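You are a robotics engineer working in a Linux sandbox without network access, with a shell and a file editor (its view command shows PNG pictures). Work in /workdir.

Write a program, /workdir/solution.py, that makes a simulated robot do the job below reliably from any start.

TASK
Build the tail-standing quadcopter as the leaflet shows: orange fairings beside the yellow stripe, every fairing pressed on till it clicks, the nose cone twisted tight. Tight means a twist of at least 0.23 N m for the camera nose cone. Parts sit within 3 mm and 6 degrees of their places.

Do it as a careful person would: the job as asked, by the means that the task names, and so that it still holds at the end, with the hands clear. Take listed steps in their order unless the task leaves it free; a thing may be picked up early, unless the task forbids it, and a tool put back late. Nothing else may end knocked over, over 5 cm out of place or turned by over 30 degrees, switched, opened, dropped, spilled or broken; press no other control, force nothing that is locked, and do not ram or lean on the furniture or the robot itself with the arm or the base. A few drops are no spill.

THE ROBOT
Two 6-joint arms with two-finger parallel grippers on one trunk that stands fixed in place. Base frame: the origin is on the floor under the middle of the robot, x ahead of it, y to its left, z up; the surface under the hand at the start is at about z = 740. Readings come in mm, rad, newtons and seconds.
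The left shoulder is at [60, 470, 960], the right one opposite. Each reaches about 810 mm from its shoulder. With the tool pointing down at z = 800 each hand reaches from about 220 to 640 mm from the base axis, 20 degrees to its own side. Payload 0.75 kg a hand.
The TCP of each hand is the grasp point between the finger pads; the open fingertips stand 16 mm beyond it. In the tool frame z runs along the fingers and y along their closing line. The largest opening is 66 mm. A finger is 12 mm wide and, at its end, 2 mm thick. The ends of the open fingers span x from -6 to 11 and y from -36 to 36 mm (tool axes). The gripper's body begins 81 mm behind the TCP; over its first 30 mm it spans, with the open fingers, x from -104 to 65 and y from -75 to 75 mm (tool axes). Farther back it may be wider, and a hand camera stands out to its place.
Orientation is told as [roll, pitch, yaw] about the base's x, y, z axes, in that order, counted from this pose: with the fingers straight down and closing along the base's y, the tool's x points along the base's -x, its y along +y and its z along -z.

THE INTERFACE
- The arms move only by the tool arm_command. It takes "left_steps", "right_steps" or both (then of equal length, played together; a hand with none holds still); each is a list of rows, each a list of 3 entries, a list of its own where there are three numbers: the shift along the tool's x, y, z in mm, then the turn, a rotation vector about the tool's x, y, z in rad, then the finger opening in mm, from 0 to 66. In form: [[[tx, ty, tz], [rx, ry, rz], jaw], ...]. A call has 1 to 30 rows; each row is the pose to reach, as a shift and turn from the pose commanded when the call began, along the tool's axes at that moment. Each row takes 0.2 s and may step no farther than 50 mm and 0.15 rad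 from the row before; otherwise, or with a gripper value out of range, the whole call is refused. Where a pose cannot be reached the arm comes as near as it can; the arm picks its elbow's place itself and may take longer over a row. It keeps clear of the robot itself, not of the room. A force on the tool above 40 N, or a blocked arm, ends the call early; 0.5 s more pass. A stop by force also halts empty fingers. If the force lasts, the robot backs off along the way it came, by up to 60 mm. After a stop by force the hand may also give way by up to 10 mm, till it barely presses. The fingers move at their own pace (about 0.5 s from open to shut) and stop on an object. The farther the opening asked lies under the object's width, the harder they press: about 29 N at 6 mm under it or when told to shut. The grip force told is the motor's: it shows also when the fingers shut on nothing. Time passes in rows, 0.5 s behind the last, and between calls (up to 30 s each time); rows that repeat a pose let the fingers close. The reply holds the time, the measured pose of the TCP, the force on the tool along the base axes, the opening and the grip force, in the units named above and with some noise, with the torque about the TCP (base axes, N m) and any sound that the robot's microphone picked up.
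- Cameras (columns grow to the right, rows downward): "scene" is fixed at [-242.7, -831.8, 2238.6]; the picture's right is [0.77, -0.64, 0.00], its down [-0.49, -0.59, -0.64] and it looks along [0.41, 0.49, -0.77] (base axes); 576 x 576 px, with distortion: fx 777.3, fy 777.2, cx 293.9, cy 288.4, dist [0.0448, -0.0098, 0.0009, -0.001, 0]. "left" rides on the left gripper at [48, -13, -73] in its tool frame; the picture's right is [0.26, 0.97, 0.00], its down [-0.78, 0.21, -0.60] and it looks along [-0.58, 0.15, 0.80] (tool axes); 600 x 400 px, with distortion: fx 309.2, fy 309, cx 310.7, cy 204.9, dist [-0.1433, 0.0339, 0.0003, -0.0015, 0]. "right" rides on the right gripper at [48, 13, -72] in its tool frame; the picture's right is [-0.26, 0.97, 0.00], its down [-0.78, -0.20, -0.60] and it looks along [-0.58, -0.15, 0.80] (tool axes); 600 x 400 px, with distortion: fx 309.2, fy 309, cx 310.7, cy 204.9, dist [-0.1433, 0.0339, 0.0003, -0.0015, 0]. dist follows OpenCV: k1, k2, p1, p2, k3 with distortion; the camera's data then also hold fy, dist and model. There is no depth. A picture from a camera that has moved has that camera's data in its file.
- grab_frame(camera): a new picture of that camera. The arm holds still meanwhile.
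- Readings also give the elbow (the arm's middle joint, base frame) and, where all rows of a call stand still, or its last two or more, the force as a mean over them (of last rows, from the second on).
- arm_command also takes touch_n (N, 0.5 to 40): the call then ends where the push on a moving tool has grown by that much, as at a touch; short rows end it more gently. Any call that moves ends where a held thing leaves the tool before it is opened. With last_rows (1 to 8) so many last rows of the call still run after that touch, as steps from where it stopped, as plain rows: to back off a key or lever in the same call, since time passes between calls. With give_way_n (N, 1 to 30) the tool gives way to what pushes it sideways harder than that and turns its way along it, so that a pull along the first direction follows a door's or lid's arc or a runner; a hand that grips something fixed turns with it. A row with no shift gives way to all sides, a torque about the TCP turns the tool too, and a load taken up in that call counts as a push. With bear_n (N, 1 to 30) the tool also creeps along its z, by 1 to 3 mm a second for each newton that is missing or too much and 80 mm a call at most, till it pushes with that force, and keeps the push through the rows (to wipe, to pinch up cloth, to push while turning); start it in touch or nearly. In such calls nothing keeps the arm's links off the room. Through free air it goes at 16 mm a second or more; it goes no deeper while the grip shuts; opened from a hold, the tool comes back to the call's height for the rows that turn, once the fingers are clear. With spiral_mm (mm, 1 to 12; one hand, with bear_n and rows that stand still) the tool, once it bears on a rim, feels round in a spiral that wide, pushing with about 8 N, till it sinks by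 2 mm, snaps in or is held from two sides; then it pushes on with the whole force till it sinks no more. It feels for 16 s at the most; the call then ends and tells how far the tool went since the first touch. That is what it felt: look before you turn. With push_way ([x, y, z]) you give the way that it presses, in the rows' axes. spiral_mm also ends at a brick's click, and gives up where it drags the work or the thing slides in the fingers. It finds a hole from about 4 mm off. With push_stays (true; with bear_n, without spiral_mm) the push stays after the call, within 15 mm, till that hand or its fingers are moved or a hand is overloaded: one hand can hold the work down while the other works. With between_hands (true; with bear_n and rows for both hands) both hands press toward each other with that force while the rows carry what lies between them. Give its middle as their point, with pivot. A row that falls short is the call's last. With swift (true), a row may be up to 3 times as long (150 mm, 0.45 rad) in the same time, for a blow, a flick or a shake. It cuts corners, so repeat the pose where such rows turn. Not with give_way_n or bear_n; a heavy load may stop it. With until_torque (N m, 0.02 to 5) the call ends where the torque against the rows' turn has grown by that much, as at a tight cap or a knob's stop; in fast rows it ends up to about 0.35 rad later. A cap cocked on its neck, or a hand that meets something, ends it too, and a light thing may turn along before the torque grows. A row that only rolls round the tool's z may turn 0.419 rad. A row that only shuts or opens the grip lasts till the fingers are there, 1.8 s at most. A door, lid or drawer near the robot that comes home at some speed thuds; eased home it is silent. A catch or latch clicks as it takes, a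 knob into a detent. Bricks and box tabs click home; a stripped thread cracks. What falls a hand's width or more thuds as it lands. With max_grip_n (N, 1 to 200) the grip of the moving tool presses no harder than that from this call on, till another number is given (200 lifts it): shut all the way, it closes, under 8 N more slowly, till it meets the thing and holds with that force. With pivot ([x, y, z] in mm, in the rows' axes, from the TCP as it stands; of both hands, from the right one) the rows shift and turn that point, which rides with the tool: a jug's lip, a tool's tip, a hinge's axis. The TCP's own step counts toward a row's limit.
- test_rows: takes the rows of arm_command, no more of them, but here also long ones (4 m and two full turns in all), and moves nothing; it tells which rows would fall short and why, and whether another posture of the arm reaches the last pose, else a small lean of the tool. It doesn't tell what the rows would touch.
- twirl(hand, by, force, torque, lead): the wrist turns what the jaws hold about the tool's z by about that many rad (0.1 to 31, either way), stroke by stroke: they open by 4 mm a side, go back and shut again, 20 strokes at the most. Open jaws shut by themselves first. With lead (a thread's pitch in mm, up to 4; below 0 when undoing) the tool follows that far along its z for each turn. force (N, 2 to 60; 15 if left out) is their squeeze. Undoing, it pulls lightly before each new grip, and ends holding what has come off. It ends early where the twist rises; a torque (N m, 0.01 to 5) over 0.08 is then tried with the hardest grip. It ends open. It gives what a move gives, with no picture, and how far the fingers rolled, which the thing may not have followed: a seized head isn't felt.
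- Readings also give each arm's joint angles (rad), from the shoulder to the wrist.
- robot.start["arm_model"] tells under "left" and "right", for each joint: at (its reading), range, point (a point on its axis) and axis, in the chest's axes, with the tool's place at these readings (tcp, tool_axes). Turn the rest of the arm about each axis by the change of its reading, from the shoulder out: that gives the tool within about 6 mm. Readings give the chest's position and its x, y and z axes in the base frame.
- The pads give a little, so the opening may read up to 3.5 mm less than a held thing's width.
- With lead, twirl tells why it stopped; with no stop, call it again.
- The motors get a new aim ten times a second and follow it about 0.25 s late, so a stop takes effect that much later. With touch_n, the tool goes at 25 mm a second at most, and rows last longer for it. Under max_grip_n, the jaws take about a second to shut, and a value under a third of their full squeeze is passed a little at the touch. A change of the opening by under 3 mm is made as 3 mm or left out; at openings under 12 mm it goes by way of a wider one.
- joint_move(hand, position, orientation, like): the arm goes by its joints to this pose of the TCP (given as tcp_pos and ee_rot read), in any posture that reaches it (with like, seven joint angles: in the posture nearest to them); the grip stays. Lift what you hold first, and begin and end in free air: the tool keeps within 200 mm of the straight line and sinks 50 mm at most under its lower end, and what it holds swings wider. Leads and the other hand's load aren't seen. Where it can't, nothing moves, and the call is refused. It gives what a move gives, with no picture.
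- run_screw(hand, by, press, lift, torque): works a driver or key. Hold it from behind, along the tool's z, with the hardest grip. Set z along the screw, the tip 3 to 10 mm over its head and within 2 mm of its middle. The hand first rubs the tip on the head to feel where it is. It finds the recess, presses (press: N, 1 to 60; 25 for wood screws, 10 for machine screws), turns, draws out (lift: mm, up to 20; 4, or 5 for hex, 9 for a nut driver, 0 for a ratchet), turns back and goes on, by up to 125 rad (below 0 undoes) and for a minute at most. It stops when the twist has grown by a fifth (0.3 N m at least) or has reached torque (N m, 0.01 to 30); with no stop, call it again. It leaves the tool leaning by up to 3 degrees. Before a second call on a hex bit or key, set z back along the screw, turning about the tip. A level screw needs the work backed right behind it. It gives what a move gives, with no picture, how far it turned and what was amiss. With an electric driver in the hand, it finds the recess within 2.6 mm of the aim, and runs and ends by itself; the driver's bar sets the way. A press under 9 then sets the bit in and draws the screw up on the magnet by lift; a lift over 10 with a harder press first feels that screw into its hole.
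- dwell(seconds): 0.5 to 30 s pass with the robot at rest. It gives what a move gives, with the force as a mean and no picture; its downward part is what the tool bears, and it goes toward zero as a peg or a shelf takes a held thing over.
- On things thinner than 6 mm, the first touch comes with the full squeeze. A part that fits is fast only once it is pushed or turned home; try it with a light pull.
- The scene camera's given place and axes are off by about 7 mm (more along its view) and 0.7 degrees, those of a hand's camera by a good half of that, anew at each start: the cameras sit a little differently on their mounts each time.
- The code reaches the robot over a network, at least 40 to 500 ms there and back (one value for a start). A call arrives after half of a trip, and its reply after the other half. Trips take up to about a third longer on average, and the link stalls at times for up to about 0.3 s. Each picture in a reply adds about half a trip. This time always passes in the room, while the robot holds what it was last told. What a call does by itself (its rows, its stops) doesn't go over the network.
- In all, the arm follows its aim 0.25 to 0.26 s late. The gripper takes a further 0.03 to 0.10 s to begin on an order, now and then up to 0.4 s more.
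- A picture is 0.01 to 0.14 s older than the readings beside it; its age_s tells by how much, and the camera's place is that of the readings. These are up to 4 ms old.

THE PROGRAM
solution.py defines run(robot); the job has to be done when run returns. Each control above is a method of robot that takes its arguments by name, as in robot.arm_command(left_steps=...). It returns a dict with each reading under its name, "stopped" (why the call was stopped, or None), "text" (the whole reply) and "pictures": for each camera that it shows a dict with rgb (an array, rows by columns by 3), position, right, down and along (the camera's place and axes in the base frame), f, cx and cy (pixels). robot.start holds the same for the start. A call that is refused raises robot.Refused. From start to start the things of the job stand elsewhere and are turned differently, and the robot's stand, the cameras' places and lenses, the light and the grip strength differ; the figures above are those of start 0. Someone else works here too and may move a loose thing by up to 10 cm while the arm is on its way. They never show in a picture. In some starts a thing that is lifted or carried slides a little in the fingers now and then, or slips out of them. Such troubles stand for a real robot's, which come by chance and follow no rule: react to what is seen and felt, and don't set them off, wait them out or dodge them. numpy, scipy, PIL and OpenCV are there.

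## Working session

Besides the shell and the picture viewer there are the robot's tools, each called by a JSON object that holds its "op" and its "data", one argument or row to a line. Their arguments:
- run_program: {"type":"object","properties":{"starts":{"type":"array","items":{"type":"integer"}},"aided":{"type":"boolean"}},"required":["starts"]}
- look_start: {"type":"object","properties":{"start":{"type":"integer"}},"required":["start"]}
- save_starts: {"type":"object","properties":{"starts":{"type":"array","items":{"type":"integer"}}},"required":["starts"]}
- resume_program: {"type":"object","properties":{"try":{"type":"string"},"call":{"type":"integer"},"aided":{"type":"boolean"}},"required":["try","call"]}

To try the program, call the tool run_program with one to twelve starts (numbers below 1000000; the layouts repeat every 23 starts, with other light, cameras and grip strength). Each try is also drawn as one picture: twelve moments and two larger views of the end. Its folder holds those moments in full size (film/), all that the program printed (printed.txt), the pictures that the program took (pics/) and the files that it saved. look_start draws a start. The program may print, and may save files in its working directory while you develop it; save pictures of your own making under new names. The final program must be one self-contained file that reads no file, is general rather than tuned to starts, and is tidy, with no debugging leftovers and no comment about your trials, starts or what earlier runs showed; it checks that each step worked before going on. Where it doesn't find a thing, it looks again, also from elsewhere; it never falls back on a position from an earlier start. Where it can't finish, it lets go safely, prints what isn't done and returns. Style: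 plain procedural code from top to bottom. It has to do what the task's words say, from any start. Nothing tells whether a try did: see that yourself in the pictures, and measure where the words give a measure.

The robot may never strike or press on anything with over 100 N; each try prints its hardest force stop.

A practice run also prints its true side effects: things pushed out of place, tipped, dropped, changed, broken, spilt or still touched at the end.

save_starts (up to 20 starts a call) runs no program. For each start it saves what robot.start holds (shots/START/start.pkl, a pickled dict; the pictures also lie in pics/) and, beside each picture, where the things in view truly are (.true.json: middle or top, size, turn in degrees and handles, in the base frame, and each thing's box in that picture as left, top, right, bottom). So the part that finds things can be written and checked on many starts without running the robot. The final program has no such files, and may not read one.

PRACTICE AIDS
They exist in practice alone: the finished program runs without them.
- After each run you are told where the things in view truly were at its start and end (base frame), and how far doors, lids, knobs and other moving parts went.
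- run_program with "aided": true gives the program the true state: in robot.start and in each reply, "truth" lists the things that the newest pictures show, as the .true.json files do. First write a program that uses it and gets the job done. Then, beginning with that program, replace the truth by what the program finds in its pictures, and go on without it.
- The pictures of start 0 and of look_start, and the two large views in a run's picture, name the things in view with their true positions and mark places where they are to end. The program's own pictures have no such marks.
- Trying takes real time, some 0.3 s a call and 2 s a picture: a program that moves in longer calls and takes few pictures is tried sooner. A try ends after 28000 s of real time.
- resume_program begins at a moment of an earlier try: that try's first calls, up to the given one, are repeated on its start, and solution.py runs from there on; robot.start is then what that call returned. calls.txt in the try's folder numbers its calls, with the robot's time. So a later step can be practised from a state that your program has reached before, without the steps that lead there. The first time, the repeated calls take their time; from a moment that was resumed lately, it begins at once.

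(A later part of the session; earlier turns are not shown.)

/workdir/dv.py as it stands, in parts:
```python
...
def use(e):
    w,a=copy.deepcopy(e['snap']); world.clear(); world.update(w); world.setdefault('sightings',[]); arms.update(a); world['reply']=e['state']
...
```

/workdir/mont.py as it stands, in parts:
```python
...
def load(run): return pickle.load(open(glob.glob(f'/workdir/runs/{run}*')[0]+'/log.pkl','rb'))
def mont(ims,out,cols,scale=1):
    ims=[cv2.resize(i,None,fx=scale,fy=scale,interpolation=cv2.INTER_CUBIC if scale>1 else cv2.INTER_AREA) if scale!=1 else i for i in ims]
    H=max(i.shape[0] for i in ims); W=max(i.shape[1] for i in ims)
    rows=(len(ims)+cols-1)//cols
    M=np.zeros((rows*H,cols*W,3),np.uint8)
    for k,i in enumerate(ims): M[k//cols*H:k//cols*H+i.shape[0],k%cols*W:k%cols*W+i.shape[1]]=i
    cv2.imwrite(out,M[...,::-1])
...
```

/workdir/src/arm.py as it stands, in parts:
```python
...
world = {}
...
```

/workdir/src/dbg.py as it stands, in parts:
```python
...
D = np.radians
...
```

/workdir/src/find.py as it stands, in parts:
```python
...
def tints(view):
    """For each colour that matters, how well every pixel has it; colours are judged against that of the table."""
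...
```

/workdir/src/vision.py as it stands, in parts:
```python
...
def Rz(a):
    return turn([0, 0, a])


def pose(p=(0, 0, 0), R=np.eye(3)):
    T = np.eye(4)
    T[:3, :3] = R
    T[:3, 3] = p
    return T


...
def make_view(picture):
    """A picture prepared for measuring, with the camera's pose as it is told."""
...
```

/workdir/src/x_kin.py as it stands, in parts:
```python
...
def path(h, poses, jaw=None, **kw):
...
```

```bash
cd /workdir && cat src/calib.py src/hand.py src/dbg.py src/x_exp.py src/find.py
```

```text
# ---------------------------------------------------------------- looking, and learning the arms' errors

def look(camera):
    """A new picture. A hand camera is put where the known errors of its arm say that it is."""
    view = make_view(world['robot'].grab_frame(camera=camera)['pictures'][camera])
    view['camera'] = camera
    if camera in HANDS:
        view['q'] = arms[camera]['q'].copy()
        view['T'] = tool_pose(camera) @ camera_mount(camera)
        view['free'] = finger_free(camera, view)
    return view


def jig_spread(hand, q):
    """Covariance of the jig's pose as this arm's camera will find it."""
    J = sighting_slopes(hand, q)
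    return J @ world['spread'] @ J.T + spread_of(0.4, 0.003)


def sighting_slopes(hand, q):
    J = np.zeros((6, 40))
    J[:, 18 * HANDS.index(hand):][:, :18] = camera_slopes(hand, q, world['jig'][:3, 3])
    J[:, 36:] = -np.eye(6)[:, [0, 1, 2, 5]]
    return J


def calibrate():
    """Fit the errors of both arms and the jig's place to all sightings of the jig."""
    prior = np.diag(1 / np.r_[ARM_ERRORS, ARM_ERRORS, 30, 30, 3, 0.2] ** 2)
    for _ in range(3):
        x = np.r_[arms['left']['errors'], arms['right']['errors'], gap(world['jig'], world['first_jig'])[[0, 1, 2, 5]]]
        known, pull = prior.copy(), -prior @ x
        for hand, q, seen, weight in world['sightings']:
            misfit = gap(tool_at(hand, q) @ camera_mount(hand) @ seen, world['jig'])
            J = sighting_slopes(hand, q)
            trust = weight / (1 + misfit @ weight @ misfit / 60) if len(world['sightings']) > 10 else weight
            known += J.T @ trust @ J
            pull -= J.T @ trust @ misfit
        world['spread'] = np.linalg.inv(known)
        x = x + world['spread'] @ pull
        arms['left']['errors'], arms['right']['errors'] = x[:18], x[18:36]
        world['jig'] = nudged(world['first_jig'], np.r_[x[36:39], 0, 0, x[39]])


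def likely_poses(view, shape, T, spread, count):
    """Poses drawn from the spread around T and slid across the picture to where the edges fit best."""
    _, points, _, normals = visible_edges(view, shape, T, [(shape, T)])
    pick = np.linspace(0, len(points) - 1, min(len(points), 200)).astype(int)
    points, normals = points[pick], normals[pick]
    middle = apply(T, points.mean(0))
    depth = apply(inv(view['T']), middle)[2]
    steps = np.arange(-10, 11, 2.5)
    shifts = np.stack(np.meshgrid(steps, steps), -1).reshape(-1, 1, 2)
    trials = []
    for step in np.random.default_rng(len(world['sightings'])).multivariate_normal(np.zeros(6), spread, count):
        score = edge_score(view, pixels_of(view, apply(nudged(T, step), points)) + shifts, normals, 2.5)
        step[:3] += view['T'][:3, :2] @ shifts[score.argmax(), 0] * depth / view['lens']['f']
        trials.append((score.max(), nudged(T, step)))
    return [T for _, T in sorted(trials, key=lambda trial: -trial[0])[:5]]


def sight_jig(view, others=()):
    """Find the jig in a hand camera's picture and learn from it. Tells whether it was seen well."""
    hand, jig = view['camera'], world['jig']
    spread = jig_spread(hand, view['q'])
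    doubt = np.sqrt(np.trace(spread[:3, :3]))
    starts = [jig] + (likely_poses(view, JIG, jig, 1.5 * spread, int(min(150 * doubt, 4000))) if doubt > 3 else [])
    fit = max((match([view], JIG, T, 4 * spread, others, (6, 5, 4, 3, 2, 1.5), jig) for T in starts), key=lambda fit: fit['count'])
    if fit['share'] < 0.55 or fit['count'] < 150:
        return False
    top = np.eye(6)
    top[:3, 3:] = np.cross([0, 0, 110], np.eye(3)).T
    noise = 6 * np.linalg.inv(fit['known'] + np.linalg.inv(spread_of(20, 0.2))) + top @ spread_of(0.2, 0.0008) @ top.T
    world['sightings'].append((hand, view['q'], inv(view['T']) @ fit['T'], np.linalg.inv(noise)))
    seen = inv(view['T']) @ fit['T']
    calibrate()
    view['T'] = world['jig'] @ inv(seen)
    return True


def viewpoint(hand, target, heading, dip, distance, roll=0.0):
    """Tool pose from which the hand's camera looks at the target along the heading, dipping by this angle."""
    axes = Rz(heading) @ Ry(np.pi / 2 + dip) @ Rz(np.pi / 2 + roll)
    camera = pose(target - distance * axes[:, 2], axes @ Rx(-0.2))
    return camera @ inv(camera_mount(hand))


# ---------------------------------------------------------------- the gripper's shape

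def finger_shape(side):
    """One finger in tool axes, with the inner face of its tip at y = 0."""
    shape = new_shape()
    sections = ((-1.2, 7.8, 0, 2.4, 16.7), (-13.8, 14.8, 3.3, 16.5, -17), (-20.8, 19, 5.4, 23.5, -35), (-27, 22, 7.5, 26.5, -50))
    blade = [(x, y, z) for x0, x1, y0, y1, z in sections for x in (x0, x1) for y in (y0, y1)]
    knuckle = [(18.3 + 9.6 * np.cos(a), y, -49.7 + 9.6 * np.sin(a)) for a in np.arange(12) * np.pi / 6 for y in (7, 26.5)]
    root = list(itertools.product((-18, 21), (7, 27), (-80, -50)))
    for corners in (blade, knuckle, root):
        add_hull(shape, np.array(corners) * [1, side, 1])
    return shape


FINGERS = {side: finger_shape(side) for side in (-1, 1)}


def fingers_of(hand):
    return [(FINGERS[side], tool_pose(hand) @ pose((0, side * arms[hand]['width'] / 2, 0))) for side in (-1, 1)]


def finger_free(hand, view):
    """The part of a hand camera's picture that its own fingers leave free."""
    covered = np.zeros(view['free'].shape, np.uint8)
    for shape, T in fingers_of(hand):
        for _, _, _, corners in shape['hulls'][:2]:
            share = np.linspace(0, 1, 7)[:, None, None, None]
            X = apply(inv(view['T']) @ T, (corners * share + corners[:, None] * (1 - share)).reshape(-1, 3))
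            X = X[X[:, 2] > 0.45 * np.hypot(X[:, 0], X[:, 1])]
            if len(X) > 2:
                cv2.fillConvexPoly(covered, cv2.convexHull(project(view['lens'], X).astype(np.int32)), 1)
    doubt = np.sqrt(np.diag(world['spread'])[18 * HANDS.index(hand):][12:15].max())
    return cv2.distanceTransform(1 - covered, cv2.DIST_L2, 3) > 3 + 7 * doubt


def palm_shape():
    """The rail that carries the fingers, the wrist and the two camera housings."""
    shape = new_shape()
    for box in (((-18, 26), (-76, 76), (-106, -73)), ((-38, 22), (-24, 24), (-235, -85)),
                ((-118, -38), (-30, 28), (-142, -90)), ((20, 68), (-28, 28), (-97, -70))):
        add_hull(shape, list(itertools.product(*box)))
    return shape


PALM = palm_shape()
FINGER_BALLS = np.array([(x, y, z, r) for xs, y, z, r in (
    ((1, 5.5), 1.5, 14.5, 2.2), ((-1, 3, 7), 3, 9, 3.2), ((-3, 2, 7), 5, 2, 4.5), ((-5, 1, 7), 7.3, -7, 5.8),
    ((-7, 0.5, 8), 10, -17, 7.5), ((-10, 0, 9), 13, -30, 9.5), ((-16, 0, 17), 17, -47, 11.5), ((-8, 11), 17, -65, 14)) for x in xs])
PALM_BALLS = np.array([(4, y, -90, 25) for y in range(-57, 58, 19)] + [(52, y, -82, 16) for y in (-13, 13)] + [(35, 0, -86, 14)]
                      + [(-83, y, -115, 32) for y in (-8, 8)] + [(-45, 0, -118, 22), (-8, 0, -125, 34), (-5, 0, -160, 38), (0, 0, -200, 42)])


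def gripper_of(hand):
    return fingers_of(hand) + [(PALM, tool_pose(hand))]


def balls_of(hand, q, width):
    """Spheres (x, y, z, radius) that cover the gripper and the arm."""
    tool, _, points = chain(hand, q, arms[hand]['errors'])
    finger = FINGER_BALLS + [0, width / 2, 0, 0]
    balls = np.vstack([finger, finger * [1, -1, 1, 1], PALM_BALLS])
    balls[:, :3] = apply(tool, balls[:, :3])
    share = np.linspace(0.15, 1, 6)[:, None]
    links = [np.c_[points[a] + share * (points[b] - points[a]), np.full(6, radius)] for a, b, radius in ((3, 2, 42), (2, 1, 60))]
    return np.vstack([balls] + links)


def clearance(balls, bodies, enough=60.0):
    """The least gap between the spheres and the bodies' hulls, or enough."""
    least = enough
    for shape, T in bodies:
        local = apply(inv(T), balls[:, :3])
        for planes, middle, radius, _ in shape['hulls']:
            near = np.linalg.norm(local - middle, axis=1) - balls[:, 3] - radius < least
            if near.any():
                least = min(least, ((local[near] @ planes[:, :3].T + planes[:, 3]).max(1) - balls[near, 3]).min())
    return least

import pickle, time, copy, os, sys
np.set_printoptions(suppress=True, precision=2, linewidth=200)
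LOG = dict(calls=[], pics=[])
def slim(r): return {k: v for k, v in r.items() if k not in ('pictures', 'arm_model')}
class Spy:
    def __init__(s, robot, n0=0):
        s.r = robot; s.start = robot.start; s.Refused = robot.Refused; s.n = n0; s.truth = robot.start.get('truth')
    def __getattr__(s, name):
        f = getattr(s.r, name)
        def call(**kw):
            s.n += 1
            r = f(**kw)
            if r.get('truth'): s.truth = r['truth']
            e = dict(n=s.n, name=name, kw={k: v for k, v in kw.items() if 'steps' not in k}, r=slim(r), tag=LOG.get('tag', ''),
                     aim={h: arms[h]['aim'].copy() for h in arms if 'aim' in arms[h]})
            LOG['calls'].append(e)
            if name == 'grab_frame':
                c = kw['camera']
                LOG['pics'].append(dict(n=s.n, tag=LOG.get('tag', ''), cam=c, r=r, state=slim(world['reply']), snap=snapshot(True)))
            else:
                ex = [l for l in r['text'].split('\n') if not l.startswith(('left_', 'right_', 'chest', 'clock', 'stop')) and 'joints allow' not in l]
                if ex or r['stopped']: print('  !!', s.n, (r['stopped'] or '')[:110], ' | '.join(ex)[:220])
            return r
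        return call
def snapshot(light=False):
    return copy.deepcopy(({k: v for k, v in world.items() if k not in ('robot', 'reply') and not (light and k in ('sightings', 'scene'))}, arms))
def checkpoint(name):
    pickle.dump((world['robot'].n, snapshot()), open(f'cp_{name}.pkl', 'wb')); print('CP', name, world['robot'].n)
def restore(robot, path, call=None):
    import glob
    n, (w, a) = pickle.load(open(glob.glob('/workdir/runs/' + path)[0], 'rb'))
    world.clear(); world.update(w); arms.update(a); world['robot'] = Spy(robot, call or n)
    if 'left_tcp_pos' in robot.start: take_readings(robot.start)
    else: take_readings(world['robot'].dwell(seconds=0.5))
def dump():
    pickle.dump(LOG['pics'], open('log.pkl', 'wb')); pickle.dump(LOG['calls'], open('calls.pkl', 'wb'))
def tag(t): LOG['tag'] = t
def truth(name):
    t = world['robot'].truth
    t = t['things'] if isinstance(t, dict) and 'things' in t else t
    return [x for x in t if x['name'] == name]
D = np.radians
def guarded(f):
    def run(robot):
        try: f(robot)
        except Exception:
            import traceback; print(traceback.format_exc()[-1200:])
        dump()
    return run

TIP = np.array([3.3, 0, 13])
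def grasp_pose(point, heading, lean, roll=0):
    R = leaning(heading, lean, roll); return pose(np.array(point) - R @ TIP, R)
up = raised
def park_q(hand):
    s = 1 if hand == 'left' else -1
    return joints_for(hand, pose([300, 430 * s, 1030], leaning(-0.2 * s, 0.2)))
def lifted(q, a): return q - [0, a, 0, 0, 0, 0]
def travel(h, q, a=0.2, b=0.2): drive(h, [lifted(arms[h]['q'], a), lifted(q, b), q])
def in_hand(hand, views, shape, G, spread):
    vs = []
    for v, tool in views:
        u = dict(v); u['T'] = inv(tool) @ v['T']; vs.append(u)
    occ = [(s, inv(tool_pose(hand)) @ T) for s, T in gripper_of(hand)]
    return match(vs, shape, G, spread, occ, (9, 7, 5, 4, 3, 2, 1.5))
def status(h, G=None, goal=None, label=''):
    r = world['reply']; s = 'F %s M %s w %.1f g %.0f' % (np.array(r[h + '_wrist_force']).round(0), np.array(r[h + '_moment']), r[h + '_gripper_width'], r[h + '_grasp_force'])
    if G is not None:
        d = gap(tool_pose(h) @ G, goal); s = '%s %s ' % (d[:3].round(1), np.degrees(d[3:]).round(1)) + s
    print(label, s)
def radial(h, p):
    w = np.array(p) - arms[h]['shoulder']; return np.arctan2(w[1], w[0])
def sight(h, shape, T, mid, others=(), spread=np.diag([4, 4, .3, .002, .002, .05]) ** 2, dip=0.8, dist=200):
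    p = apply(T, mid)
    for d in (dip, dip - 0.2, dip - 0.4):
        q = joints_for(h, viewpoint(h, p, radial(h, p), d, dist), 596)
        if q is not None: break
    travel(h, q, 0.15, 0)
    v = look(h); m = match([v], shape, T, spread, others, reaches=(8, 6, 5, 4, 3, 2)); print('sight', gap(m['T'], T), '%.2f' % m['share']); return m['T']
def pick(h, P, Gt, opening, lift=60):
    T = P @ Gt; arms[h]['jaw'] = opening
    travel(h, joints_for(h, up(T, 60)), 0.1, 0.1); glide(h, up(T, 12)); hover(h, T, TIP, 0.8, rise=6)
    set_jaw(h, 0, 5); status(h, inv(Gt), P, 'shut'); look(h)
    G = inv(tool_pose(h)) @ P
    glide(h, up(tool_pose(h), lift), 6); status(h)
    return G
def observe(o, p, hd, dip=0.4, dist=200):
    q = joints_for(o, viewpoint(o, p, hd, dip, dist), 598)
    if np.abs(q - arms[o]['q']).max() > 0.03: travel(o, q, 0.15, 0.15)
    return look(o)


# ---------------------------------------------------------------- finding things by colour and outline

TABLE_Z = 740.0
TABLE_GRID = np.array([(x, y, TABLE_Z) for x in range(240, 861, 20) for y in range(-560, 561, 20)], float)


def above(value, level, width):
    return np.clip((value - level) / width + 0.5, 0, 1)


def tints(view):
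    """For each colour that matters, how well every pixel has it; colours are judged against that of the table."""
    if 'tints' not in view:
        level = np.log(view['tone'] + 4)
        pixels = pixels_of(view, TABLE_GRID)
        table = sample(level, pixels[None])[0][in_picture(view, pixels)]
        table = table[table[:, 0] - table[:, 2] < -0.15]
        if len(table) >= 25:
            world['table', view['camera']] = np.median(table, 0)
        level -= world.get(('table', view['camera']), np.log([100, 130, 160])).astype(np.float32)
        light, warmth = level.mean(2), level[..., 0] - level[..., 2]
        lime = level[..., 1] - (level[..., 0] + level[..., 2]) / 2
        grey = above(warmth, 0.2, 0.16) * above(-warmth, -1.0, 0.2)
        view['features'] = light, warmth, lime
        view['tints'] = dict(grey=grey, dark=grey * above(-light, 0.3, 0.2), white=grey * above(light, -0.3, 0.2),
                             orange=above(warmth, 1.1, 0.3), blue=above(-warmth, 0.3, 0.2),
                             yellow=above(warmth, 1.0, 0.3) * above(lime, 0.1, 0.1))
    return view['tints']
```

View /workdir/v/a.png

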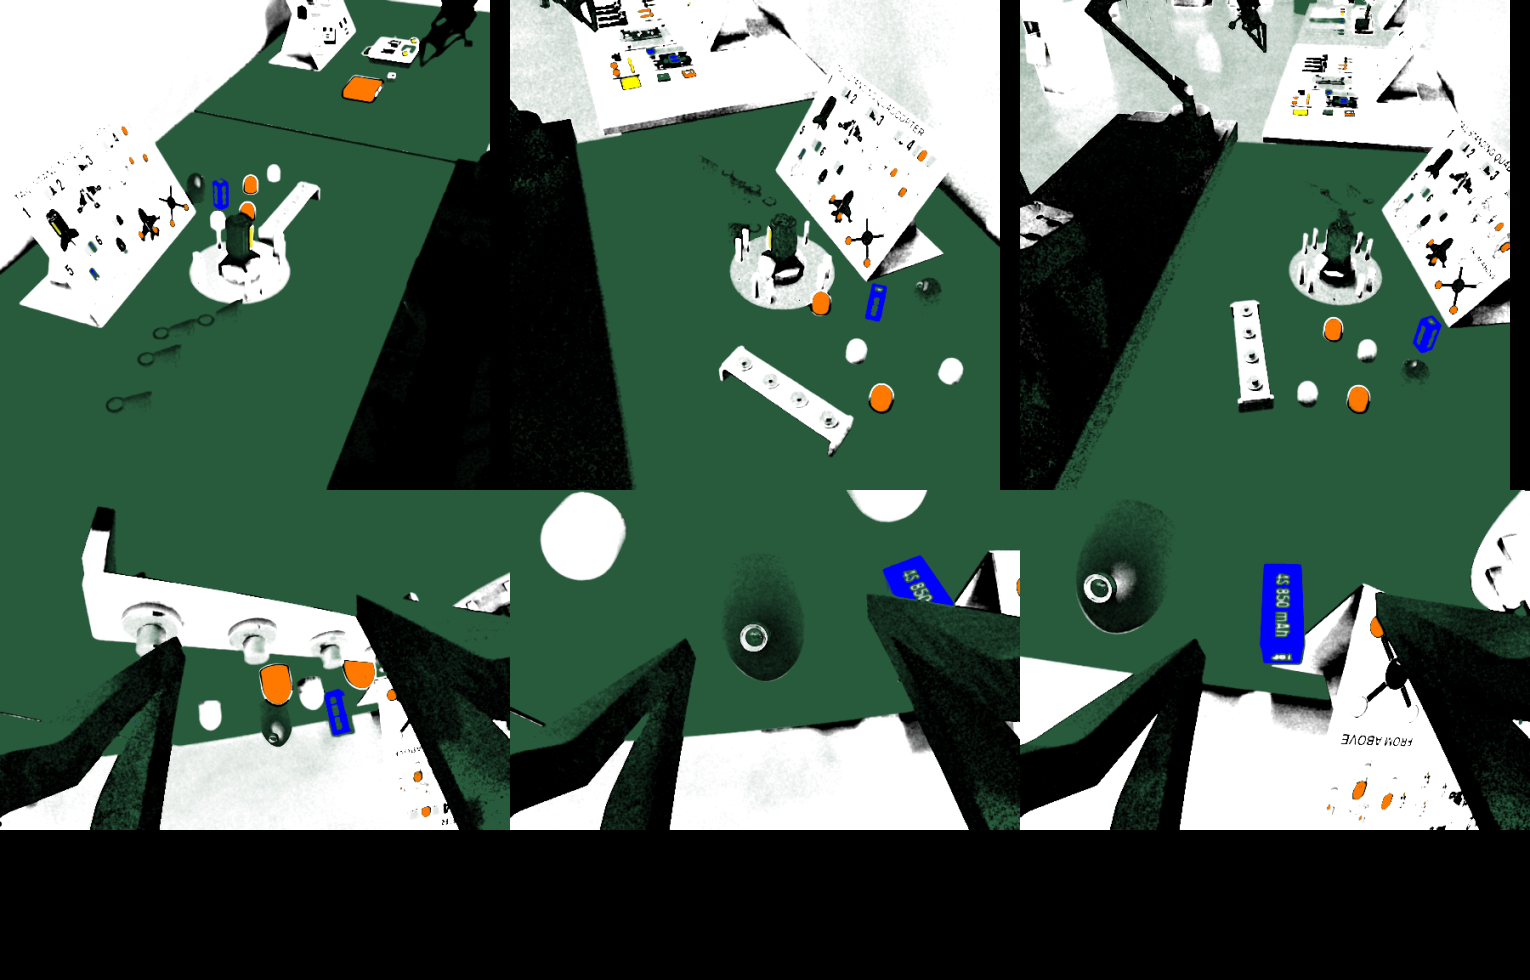

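```bash
cd /workdir && cat dv.py v1.py src/e20.py src/e18.py src/e16.py src/e19.py; ls runs shots | head -80
```

```text
# offline access to the program's modules
import os,sys,glob
os.chdir('/workdir')
for f in ['head','vision','parts','arm','calib']+[x for x in ['hand','find','plan','task'] if os.path.exists(f'src/{x}.py')]+['dbg']: exec(compile(open(f'/workdir/src/{f}.py').read(),f+'.py','exec'))
from mont import load, mont, gam
def use(e):
    w,a=copy.deepcopy(e['snap']); world.clear(); world.update(w); world.setdefault('sightings',[]); arms.update(a); world['reply']=e['state']
def view_of(e,cal=None):
    use(e)
    if cal:
        for h in HANDS: arms[h]['errors']=cal[1][1][h]['errors']
        world['jig']=cal[1][0]['jig']
    c=e['cam']; v=make_view(e['r']['pictures'][c]); v['camera']=c
    if c in HANDS:
        v['q']=arms[c]['q'].copy(); v['T']=tool_pose(c)@camera_mount(c)
        if 'finger_free' in globals(): v['free']=finger_free(c,v)
    return v
def cp(path): return pickle.load(open(glob.glob('/workdir/runs/'+path)[0],'rb'))
def calls(run): return pickle.load(open(glob.glob(f'/workdir/runs/{run}*')[0]+'/calls.pkl','rb'))
def overlay(view,bodies,scale=2,box=None,g=0.6,colors=[(255,0,0),(0,255,0),(255,255,0),(0,255,255),(255,0,255)],hide=(),free=False):
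    im=gam(view['rgb'].astype(np.uint8),g)
    if free: im=np.where(view['free'][...,None],im,(im*np.array([1,0.8,0.5])).astype(np.uint8))
    im=cv2.resize(im,None,fx=scale,fy=scale,interpolation=cv2.INTER_CUBIC)
    for i,(s,T) in enumerate(bodies):
        _,_,uv,n=visible_edges(view,s,T,list(bodies)+list(hide))
        for u in uv:
            p=((u+0.5)*scale-0.5).round().astype(int); cv2.circle(im,(int(p[0]),int(p[1])),1 if scale>=3 else 0,colors[i%len(colors)],-1)
    if box is not None:
        c,w,h=box; c=pixels_of(view,np.array(c,float)) if len(c)==3 else c
        x0=int(np.clip(c[0]-w/2,0,view['rgb'].shape[1]-w)*scale); y0=int(np.clip(c[1]-h/2,0,view['rgb'].shape[0]-h)*scale); im=im[y0:y0+int(h*scale),x0:x0+int(w*scale)]
    if view.get('camera')!='scene': im=im[::-1,::-1]
    return np.ascontiguousarray(im)
def rectify(v,T,ur,vr,s=4,g=0.5,grid=10):
    # plane = T's x (columns) and y (rows)
    U,V=np.meshgrid(np.arange(ur[0],ur[1],1/s),np.arange(vr[0],vr[1],1/s)); P=np.stack([U,V,0*U],-1)
    im=gam(np.clip(sample(v['rgb'],pixels_of(v,apply(T,P))),0,255).astype(np.uint8),g)
    for u in range(int(np.ceil(ur[0]/grid)*grid),int(ur[1]),grid):
        for w in range(int(np.ceil(vr[0]/grid)*grid),int(vr[1]),grid): cv2.circle(im,(int((u-ur[0])*s),int((w-vr[0])*s)),2 if u==0 or w==0 else 1,(255,0,0),-1)
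        if u%(2*grid)==0: cv2.putText(im,str(u),(int((u-ur[0])*s)-10,12),0,0.4,(0,0,255),1)
    for w in range(int(np.ceil(vr[0]/grid/2)*grid*2),int(vr[1]),2*grid): cv2.putText(im,str(w),(2,int((w-vr[0])*s)+4),0,0.4,(0,0,255),1)
    return im
def plot(panels,cols,out='v/a.png',W=420,H=330):
    ims=[]
    for title,series in panels:
        im=np.full((H,W,3),255,np.uint8); X=np.concatenate([s[0] for s in series]); Y=np.concatenate([s[1] for s in series])
        x0,x1,y0,y1=X.min(),X.max(),Y.min(),Y.max(); f=lambda x,y:(int(30+(x-x0)/(x1-x0+1e-9)*(W-40)),int(H-20-(y-y0)/(y1-y0+1e-9)*(H-40)))
        cv2.line(im,f(x0,0),f(x1,0),(200,200,200)); cv2.line(im,f(0,y0),f(0,y1),(200,200,200))
        for s,c in zip(series,[(220,0,0),(0,150,0),(0,0,230),(0,0,0),(230,140,0),(160,0,160)]*3):
            for x,y in zip(s[0],s[1]): cv2.circle(im,f(x,y),2,c,-1)
            if len(s)>2: cv2.polylines(im,[np.array([f(x,y) for x,y in zip(s[0],s[1])])],False,c)
        cv2.putText(im,f'{title} x[{x0:.1f},{x1:.1f}] y[{y0:.1f},{y1:.1f}]',(5,14),0,0.45,(0,0,0),1); ims.append(im)
    mont(ims,out,cols)
from dv import *
ims=[]
for st in (26,35,37):
    e=load(f'020_start{st}')[0]; use(e); v=make_view(e['r']['pictures']['scene']); v['camera']='scene'; ims.append(v)
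for k in (25,28): 
    from w1 import cal_view,L
    v=cal_view(L[k]); v['camera']='right'; ims.append(v)
v=view_of(load('016')[8]); ims.append(v)
out=[]
for v in ims:
    t=tints(v); im=np.zeros(v['rgb'].shape)+[40,90,60]
    for n,c in (('dark',(0,0,0)),('white',(255,255,255)),('orange',(255,120,0)),('blue',(0,0,255)),('yellow',(255,255,0))): im=im+t[n][...,None]*(np.array(c)-(np.array([40,90,60]) if n!='yellow' else im))
    out.append(np.clip(im,0,255).astype(np.uint8))
mont(out,'v/a.png',3,0.85)
def rest_q(hand, eye):
    side = 1 if hand == 'left' else -1
    X, Y = np.meshgrid(np.arange(250, 800, 50.0), np.arange(-500, 501, 50.0))
    rays = unit(np.c_[X.ravel(), Y.ravel(), np.full(X.size, 760)] - eye)
    def shade(q):
        balls = balls_of(hand, q, 66); c = balls[:, :3] - eye
        return (np.linalg.norm(np.cross(rays[:, None], c[None]), axis=2) < balls[:, 3] + 15).any(1).sum() + abs(q[0])
    return min((np.array([side * a, b, 2.15, 0, 1.3, 0]) for a in (0.3, 0.6, 0.9, 1.2, 1.5) for b in (-0.75, -0.45)), key=shade)

def learn_arm(hand, count=7):
    jig = world['jig'][:3, 3]; h0 = radial(hand, jig)
    for k in range(count):
        best = None
        for dh, dip, dist, roll in itertools.product((-0.8, -0.4, 0, 0.4, 0.8), (0.45, 0.7, 0.95), (190, 240), (-1.2, -0.6, 0, 0.6, 1.2)):
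            if k == 0 and (dist < 200 or roll != 0 or dh != 0 or dip != 0.7): continue
            T = viewpoint(hand, jig + [0, 0, 100], h0 + dh, dip, dist, roll)
            q = joints_for(hand, T, 595)
            if q is None or T[2, 3] < jig[2] + 175: continue
            gain = np.linalg.slogdet(jig_spread(hand, q))[1]
            if best is None or gain > best[0]: best = (gain, q)
        drive(hand, [best[1]])
        if not sight_jig(look(hand)): print('missed', hand, k)

@guarded
def run(robot):
    begin(Spy(robot)); eye = np.array(robot.start['pictures']['scene']['position'])
    rest = {h: rest_q(h, eye) for h in HANDS}
    for h in HANDS: jump(h, arms[h]['q'] - [0, 0.15, 0, 0, 0, 0]); drive(h, [rest[h]])
    tag('scene'); look('scene')
    f = truth('striped fuselage')[0]['centre']
    world['jig'] = pose([f[0] + 8, f[1] - 9, 740]); world['first_jig'] = world['jig'].copy()
    world['spread'] = np.diag(np.r_[ARM_ERRORS, ARM_ERRORS, 15, 15, 3, 0.05] ** 2)
    for h, s in zip(HANDS, (1, -1)):
        tag('cal'); learn_arm(h); tag('survey')
        for p in ((630, 170), (630, 370), (430, 370), (430, 170)):
            p = np.array([p[0], p[1] * s, 760.]); q = joints_for(h, viewpoint(h, p, radial(h, p), 1.0, 350), 598)
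            if q is not None: drive(h, [q]); look(h)
        drive(h, [rest[h]])
    checkpoint('cal')
def twist(h, centre, angle, step=0.05):
    arm = arms[h]; T = tool_pose(h); n = int(abs(angle) / step) + 1
    path = [joints_for(h, pose(centre) @ pose(R=Rz(angle * (k + 1) / n)) @ pose(-centre) @ T, 604) for k in range(n)]
    return path
@guarded
def run(robot):
    restore(robot, '017_start0/cp_tw.pkl'); h = 'right'; Q = world['Q']; c = Q[:3, 3] + [0.5, 0.5, 0]
    Gt = grasp_pose([0, 0, 19], 0, D(40))
    for stroke in range(2):
        set_jaw(h, 66, 4); look(h); t = truth('camera nose cone')[0]; print(t['centre'], t['yaw'], t['foot_top_z'], truth('striped fuselage')[0]['yaw'])
        T = lambda a: pose(c, Rz(D(a))) @ Gt
        drive(h, [joints_for(h, T(a), 604) for a in range(20, 86, 5)]); status(h, inv(Gt), pose(c, Rz(D(85))), 'open')
        set_jaw(h, 0, 4); status(h, inv(Gt), pose(c, Rz(D(85))), 'shut')
        angles = np.arange(82.5, 14, -2.5); aims = aims_for(h, [joints_for(h, T(a), 604) for a in angles], arms[h]['q'])
        for k in range(0, len(aims), 2):
            ok = play(h, aims[k:k + 2], hold=2); status(h, inv(Gt), pose(c, Rz(D(angles[k + 1]))), angles[k + 1])
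            if not ok or world['reply']['right_moment'][2] > 0.7: break
        else: continue
        break
    look(h); set_jaw(h, 66, 4); look(h); t = truth('camera nose cone')[0]; print(t['centre'], t['yaw'], t['foot_top_z'], truth('striped fuselage')[0]['yaw'])
def held(h, shape, G):
    views = [(look(h), tool_pose(h))]
    m = in_hand(h, views, shape, G, spread_of(1.5, 0.04)); d = gap(inv(G) @ m['T'], pose()); print('inhand', d[:3], np.degrees(d[3:]), '%.2f %d' % (m['share'], m['count']))
    return m['T']
@guarded
def run(robot):
    restore(robot, '013_start0/cp_motor_in.pkl', 123)
    off = world['jig'][:3, 3] - [525, 0, 740]
    h = 'right'; tag('fair'); arms[h]['jaw'] = 66
    M = pose(np.array([588.4, -62, 818]) + off)
    P = pose(np.array([612, -233, 740]) + off)
    Gt = grasp_pose([0, 0, 12], 0, D(40))
    G = pick(h, P @ pose(R=Rz(radial(h, P[:3, 3]) - 0.5)), Gt, 52)
    Q = pose(M[:3, 3], Rz(D(85)))
    travel(h, joints_for(h, up(Q @ inv(G), 45)))
    G = held(h, FAIRING, G)
    glide(h, up(Q @ inv(G), 20)); hover(h, up(Q @ inv(G), 8), apply(G, [0, 0, 0]), 0.6); look(h)
    tag('ins')
    for k in range(3):
        lower(h, 3); status(h, G, Q); look(h)
    base = arms[h]['aim'].copy()
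    for F in (4, 8, 12, 16, 20, 24, 28):
        ok = bear(h, [0, 0, -F, 0, 0, 0], apply(G, [0, 0, 0]), base, 3); status(h, G, Q, F)
        if 'click' in world['reply']['text'] or not ok: break
    look(h); bear(h, [0] * 6, TIP, base, 4); status(h, G, Q)
    set_jaw(h, 46, 4); glide(h, tool_pose(h) @ pose((0, 0, -50))); look(h); print(truth('white fairing')[0])
    tag('bat'); arms[h]['jaw'] = 66
    P = sight(h, BATTERY, pose(np.array([682, -196, 740]) + off, Rz(D(23))), [0, 0, 40], dip=0.6, dist=190)
    G = pick(h, P, grasp_pose([0, 0, 63], 0, D(42)), 46)
    Q = world['jig'] @ pose((0, 0, FUSELAGE_TOP), Rz(DIAGONALS[0]))
    travel(h, joints_for(h, up(Q @ inv(G), 25)), 0.25, 0.1)
    G = held(h, BATTERY, G)
    hover(h, up(Q @ inv(G), 3), apply(G, [0, 0, 0]), 0.5); look(h)
    for k in (7, 10, 10, 10, 10):
        lower(h, k); status(h, G, Q)
    look(h); set_jaw(h, 40, 4); glide(h, tool_pose(h) @ pose((0, 0, -60))); look(h); print(truth('blue battery'))
    tag('cone'); arms[h]['jaw'] = 66
    P = sight(h, CONE, pose(np.array([686, -299, 740]) + off, Rz(D(13))), [0, 0, 40], dip=0.6, dist=190)
    G = pick(h, P, grasp_pose([0, 0, 18], 0, D(40)), 66)
    Q = world['jig'] @ pose((0, 0, SHOULDER_RING), Rz(D(75)))
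    travel(h, joints_for(h, up(Q @ inv(G), 40)), 0.3, 0.1)
    G = held(h, CONE, G); arms[h]['G'] = G; world['Q'] = Q
    take_readings(world['robot'].dwell(seconds=0.5)); checkpoint('cone')
def held(h, shape, G):
    views = [(look(h), tool_pose(h))]
    m = in_hand(h, views, shape, G, spread_of(3, 0.06)); d = gap(inv(G) @ m['T'], pose()); print('inhand %.0f' % world['reply']['clock'], d[:3], np.degrees(d[3:]), '%.2f %d' % (m['share'], m['count']), arms[h]['width'])
    return m['T']
@guarded
def run(robot):
    restore(robot, '013_start0/cp_motor_in.pkl', 123)
    off = world['jig'][:3, 3] - [525, 0, 740]
    h = 'right'; tag('bat'); arms[h]['jaw'] = 66
    P = pose(np.array([682, -196, 740]) + off, Rz(D(23)))
    for z in (63, 56):
        arms[h]['jaw'] = 66; P = sight(h, BATTERY, P, [0, 0, 40], dip=0.6, dist=190)
        G = pick(h, P, grasp_pose([0, 0, z], 0, D(42)), 46, 8); G = held(h, BATTERY, G)
        for k in range(2):
            take_readings(world['robot'].dwell(seconds=4)); G = held(h, BATTERY, G)
        glide(h, up(tool_pose(h), 50), 6); G = held(h, BATTERY, G)
        if z == 63: glide(h, P @ inv(G), 6); set_jaw(h, 46, 4); glide(h, tool_pose(h) @ pose((0, 0, -60)))
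    Q = world['jig'] @ pose((0, 0, FUSELAGE_TOP), Rz(DIAGONALS[0]))
    travel(h, joints_for(h, up(Q @ inv(G), 25)), 0.25, 0.1)
    G = held(h, BATTERY, G)
    hover(h, up(Q @ inv(G), 3), apply(G, [0, 0, 0]), 0.6); look(h)
    for k in (7, 10, 10, 10, 8):
        lower(h, k); status(h, G, Q)
    look(h); set_jaw(h, 40, 4); glide(h, tool_pose(h) @ pose((0, 0, -60))); look(h); print(truth('blue battery'))
    take_readings(world['robot'].dwell(seconds=0.5)); checkpoint('bat')
runs:
002_start1
004_start0
005_start0
006_start0
006_start10
006_start3
007_start0
008_start0
009_start0
010_start0
011_start0
011_start10
012_start0
013_start0
014_start0
015_start0
016_start0
017_start0
018_start0
019_start0
020_start24
020_start26
020_start28
020_start30
020_start33
020_start35
020_start37
020_start40
020_start43
020_start44

shots:
0
1
10
11
12
13
14
15
16
17
18
19
2
20
21
22
23
24
26
3
4
5
6
7
8
9
```

```bash
cd /workdir && cat mont.py && python3 - <<'E'
import json,glob
t=json.load(open(glob.glob('shots/3/*scene*.true.json')[0] if glob.glob('shots/3/*scene*.true.json') else glob.glob('shots/3/**/*scene*.true.json',recursive=True)[0]))
print(type(t), list(t.keys()) if isinstance(t,dict) else '')
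for x in (t['things'] if isinstance(t,dict) else t): print(x)
E
ls shots/3 shots/3/*; ls runs/020_start26
```

```text
import sys, pickle, numpy as np, cv2, glob
# usage: mont.py rundir out cols scale idx...
def load(run): return pickle.load(open(glob.glob(f'/workdir/runs/{run}*')[0]+'/log.pkl','rb'))
def mont(ims,out,cols,scale=1):
    ims=[cv2.resize(i,None,fx=scale,fy=scale,interpolation=cv2.INTER_CUBIC if scale>1 else cv2.INTER_AREA) if scale!=1 else i for i in ims]
    H=max(i.shape[0] for i in ims); W=max(i.shape[1] for i in ims)
    rows=(len(ims)+cols-1)//cols
    M=np.zeros((rows*H,cols*W,3),np.uint8)
    for k,i in enumerate(ims): M[k//cols*H:k//cols*H+i.shape[0],k%cols*W:k%cols*W+i.shape[1]]=i
    cv2.imwrite(out,M[...,::-1])
def gam(i,g=0.6): return (255*(i/255.)**g).astype(np.uint8)
if __name__=='__main__':
    L=load(sys.argv[1]); g=float(sys.argv[4]); idx=[int(a) for a in sys.argv[5:]] or range(len(L))
    ims=[]
    for k in idx:
        i=gam(L[k]['r']['pictures'][L[k]['cam']]['rgb'],g)
        if L[k]['cam']!='scene': i=i[::-1,::-1]
        i=i.copy(); cv2.putText(i,f"{k} {L[k]['tag']}",(5,15),0,0.5,(255,255,0),1); ims.append(i)
    mont(ims,'/workdir/v/a.png',int(sys.argv[2]),float(sys.argv[3]))
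<class 'dict'> ['time_s', 'things']
{'name': 'wing', 'centre': [493.0, 62.0, 772.0], 'size': [90.0, 33.0, 64.0], 'yaw': 19.0, 'tilt': 0, 'foot_top_z': [740.0, 804.0], 'box': [226, 329, 279, 353]}
{'name': 'wing motor', 'centre': [502.0, -246.0, 771.0], 'size': [28.0, 28.0, 49.0], 'yaw': -3.0, 'tilt': 0, 'foot_top_z': [747.0, 796.0], 'box': [315, 191, 330, 205]}
{'name': 'wing', 'centre': [552.0, 133.0, 772.0], 'size': [90.0, 33.0, 64.0], 'yaw': 7.0, 'tilt': 0, 'foot_top_z': [740.0, 804.0], 'box': [175, 350, 227, 377]}
{'name': 'wing motor', 'centre': [499.0, -300.0, 771.0], 'size': [28.0, 28.0, 49.0], 'yaw': -3.0, 'tilt': 0, 'foot_top_z': [747.0, 796.0], 'box': [328, 171, 342, 186]}
{'name': 'wing', 'centre': [543.0, 201.0, 772.0], 'size': [90.0, 33.0, 64.0], 'yaw': 6.0, 'tilt': 0, 'foot_top_z': [740.0, 804.0], 'box': [158, 386, 212, 415]}
{'name': 'wing motor', 'centre': [496.0, -354.0, 771.0], 'size': [28.0, 28.0, 49.0], 'yaw': -3.0, 'tilt': 0, 'foot_top_z': [747.0, 796.0], 'box': [341, 152, 355, 166]}
{'name': 'wing', 'centre': [536.0, 310.0, 772.0], 'size': [90.0, 33.0, 64.0], 'yaw': 7.0, 'tilt': 0, 'foot_top_z': [740.0, 804.0], 'box': [124, 449, 181, 480]}
{'name': 'wing motor', 'centre': [494.0, -408.0, 771.0], 'size': [28.0, 28.0, 49.0], 'yaw': -3.0, 'tilt': 0, 'foot_top_z': [747.0, 796.0], 'box': [353, 133, 367, 148]}
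{'name': 'blue battery', 'centre': [670.0, -306.0, 777.0], 'size': [28.0, 28.0, 74.0], 'yaw': -26.0, 'tilt': 0, 'foot_top_z': [740.0, 814.0], 'box': [247, 129, 268, 168]}
{'name': 'white fairing', 'centre': [642.0, -232.0, 761.0], 'size': [35.0, 35.0, 42.0], 'yaw': 27.0, 'tilt': 0, 'foot_top_z': [740.0, 782.0], 'box': [244, 177, 263, 199]}
{'name': 'white fairing', 'centre': [604.0, -479.0, 761.0], 'size': [35.0, 35.0, 42.0], 'yaw': -29.0, 'tilt': 0, 'foot_top_z': [740.0, 782.0], 'box': [315, 98, 332, 121]}
{'name': 'orange fairing', 'centre': [594.0, -291.0, 761.0], 'size': [35.0, 35.0, 42.0], 'yaw': 6.0, 'tilt': 0, 'foot_top_z': [740.0, 782.0], 'box': [281, 163, 299, 186]}
{'name': 'orange fairing', 'centre': [637.0, -405.0, 761.0], 'size': [35.0, 35.0, 42.0], 'yaw': -1.0, 'tilt': 0, 'foot_top_z': [740.0, 782.0], 'box': [287, 117, 304, 140]}
{'name': 'camera nose cone', 'centre': [742.0, -315.0, 778.0], 'size': [56.0, 56.0, 76.0], 'yaw': -84.0, 'tilt': 0, 'foot_top_z': [740.0, 816.0], 'box': [215, 118, 244, 157]}
{'name': 'striped fuselage', 'centre': [525.0, -100.0, 812.0], 'size': [67.0, 67.0, 131.0], 'yaw': -90.0, 'tilt': 0, 'foot_top_z': [746.0, 877.0], 'box': [253, 211, 292, 284]}
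{'name': 'motor stand', 'centre': [498.0, -327.0, 759.0], 'size': [220.0, 60.0, 38.0], 'yaw': -93.0, 'tilt': 0, 'foot_top_z': [740.0, 778.0], 'box': [301, 129, 379, 220]}
shots/3/start.pkl

shots/3:
pics
start.pkl

shots/3/pics:
000_left.json
000_left.png
000_left.true.json
000_right.json
000_right.png
000_right.true.json
000_scene.json
000_scene.png
000_scene.true.json
calls.pkl
calls.txt
film
film.png
log.pkl
pics
printed.txt
solution.py
```

```bash
cd /workdir && cat > v2.py <<'E'
from dv import *
ims=[]
for st in (24,26,28,30,33,35):
    e=load(f'020_start{st}')[0]; ims.append(e['r']['pictures']['scene']['rgb'])
mont(ims,'v/a.png',3,1.0)
E
python3 v2.py
```

```text
(no output)
```

View /workdir/v/a.png

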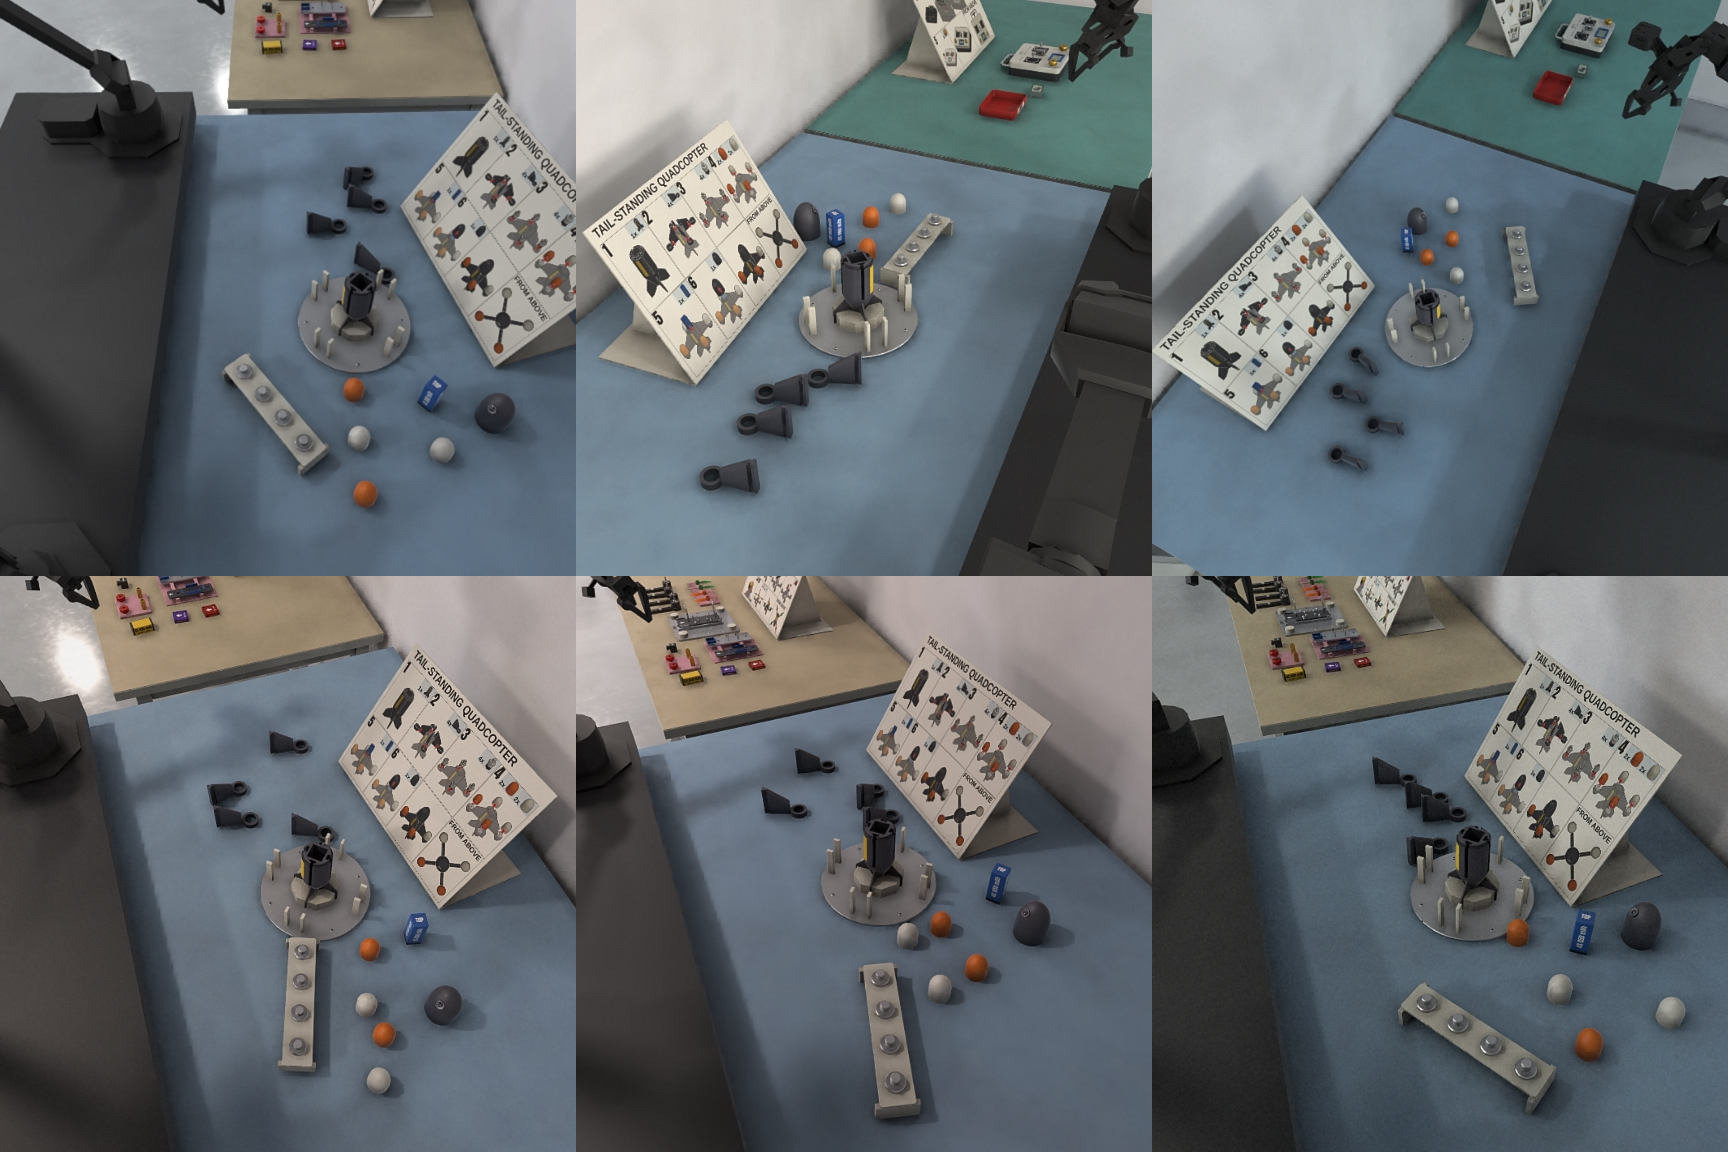

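```bash
cd /workdir && cat > tr.py <<'E'
from dv import *
import json
def truth_of(start):
    out={}
    for s in sorted(int(os.path.basename(d)) for d in glob.glob('shots/*')):
        if s%23!=start%23: continue
        for f in glob.glob(f'shots/{s}/pics/*.true.json'):
            for x in json.load(open(f))['things']:
                out[(x['name'],tuple(np.round(np.array(x['centre'])/10)))]=x
    return list(out.values())
def true_pose(x):
    c=np.array(x['centre'],float); a=D(x['yaw']); n=x['name']
    if n=='wing': return pose(c-Rz(a)@[45,0,32],Rz(a))
    if n=='wing motor': return pose([c[0],c[1],778])
    if n in('camera nose cone','striped fuselage'): a+=np.pi/2
    return pose([c[0],c[1],740],Rz(a))
STARTS=(24,26,28,30,33,35,37,40,43,44)
E
cat > v2.py <<'E'
from tr import *
ims=[]
for st in STARTS:
    e=load(f'020_start{st}')[0]; use(e); v=make_view(e['r']['pictures']['scene']); v['camera']='scene'; tints(v)
    l,w,g=v['features']
    im=np.stack([np.clip(l*100+160,0,255)]*3,-1).astype(np.uint8)
    im[(l<-0.5)]=(255,200,0); im[(l<-0.7)]=(255,0,0); im[l<-0.9]=(0,0,0)
    ims.append(im)
    print(st,np.exp(world['table','scene']).round(0),len(truth_of(st)),[x['name'] for x in truth_of(st) if 'wing'==x['name']].__len__())
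mont(ims[:6],'v/a.png',3,1.0)
E
python3 v2.py
```

```text
24 [ 94. 111. 127.] 17 4
26 [110. 127. 141.] 16 4
28 [ 88. 108. 124.] 16 4
30 [106. 118. 132.] 16 4
33 [ 95. 105. 119.] 16 4
35 [ 84.  99. 111.] 16 4
37 [119. 129. 143.] 16 4
40 [ 89. 105. 120.] 16 4
43 [ 84.  98. 112.] 16 4
44 [ 81.  95. 112.] 16 4
```

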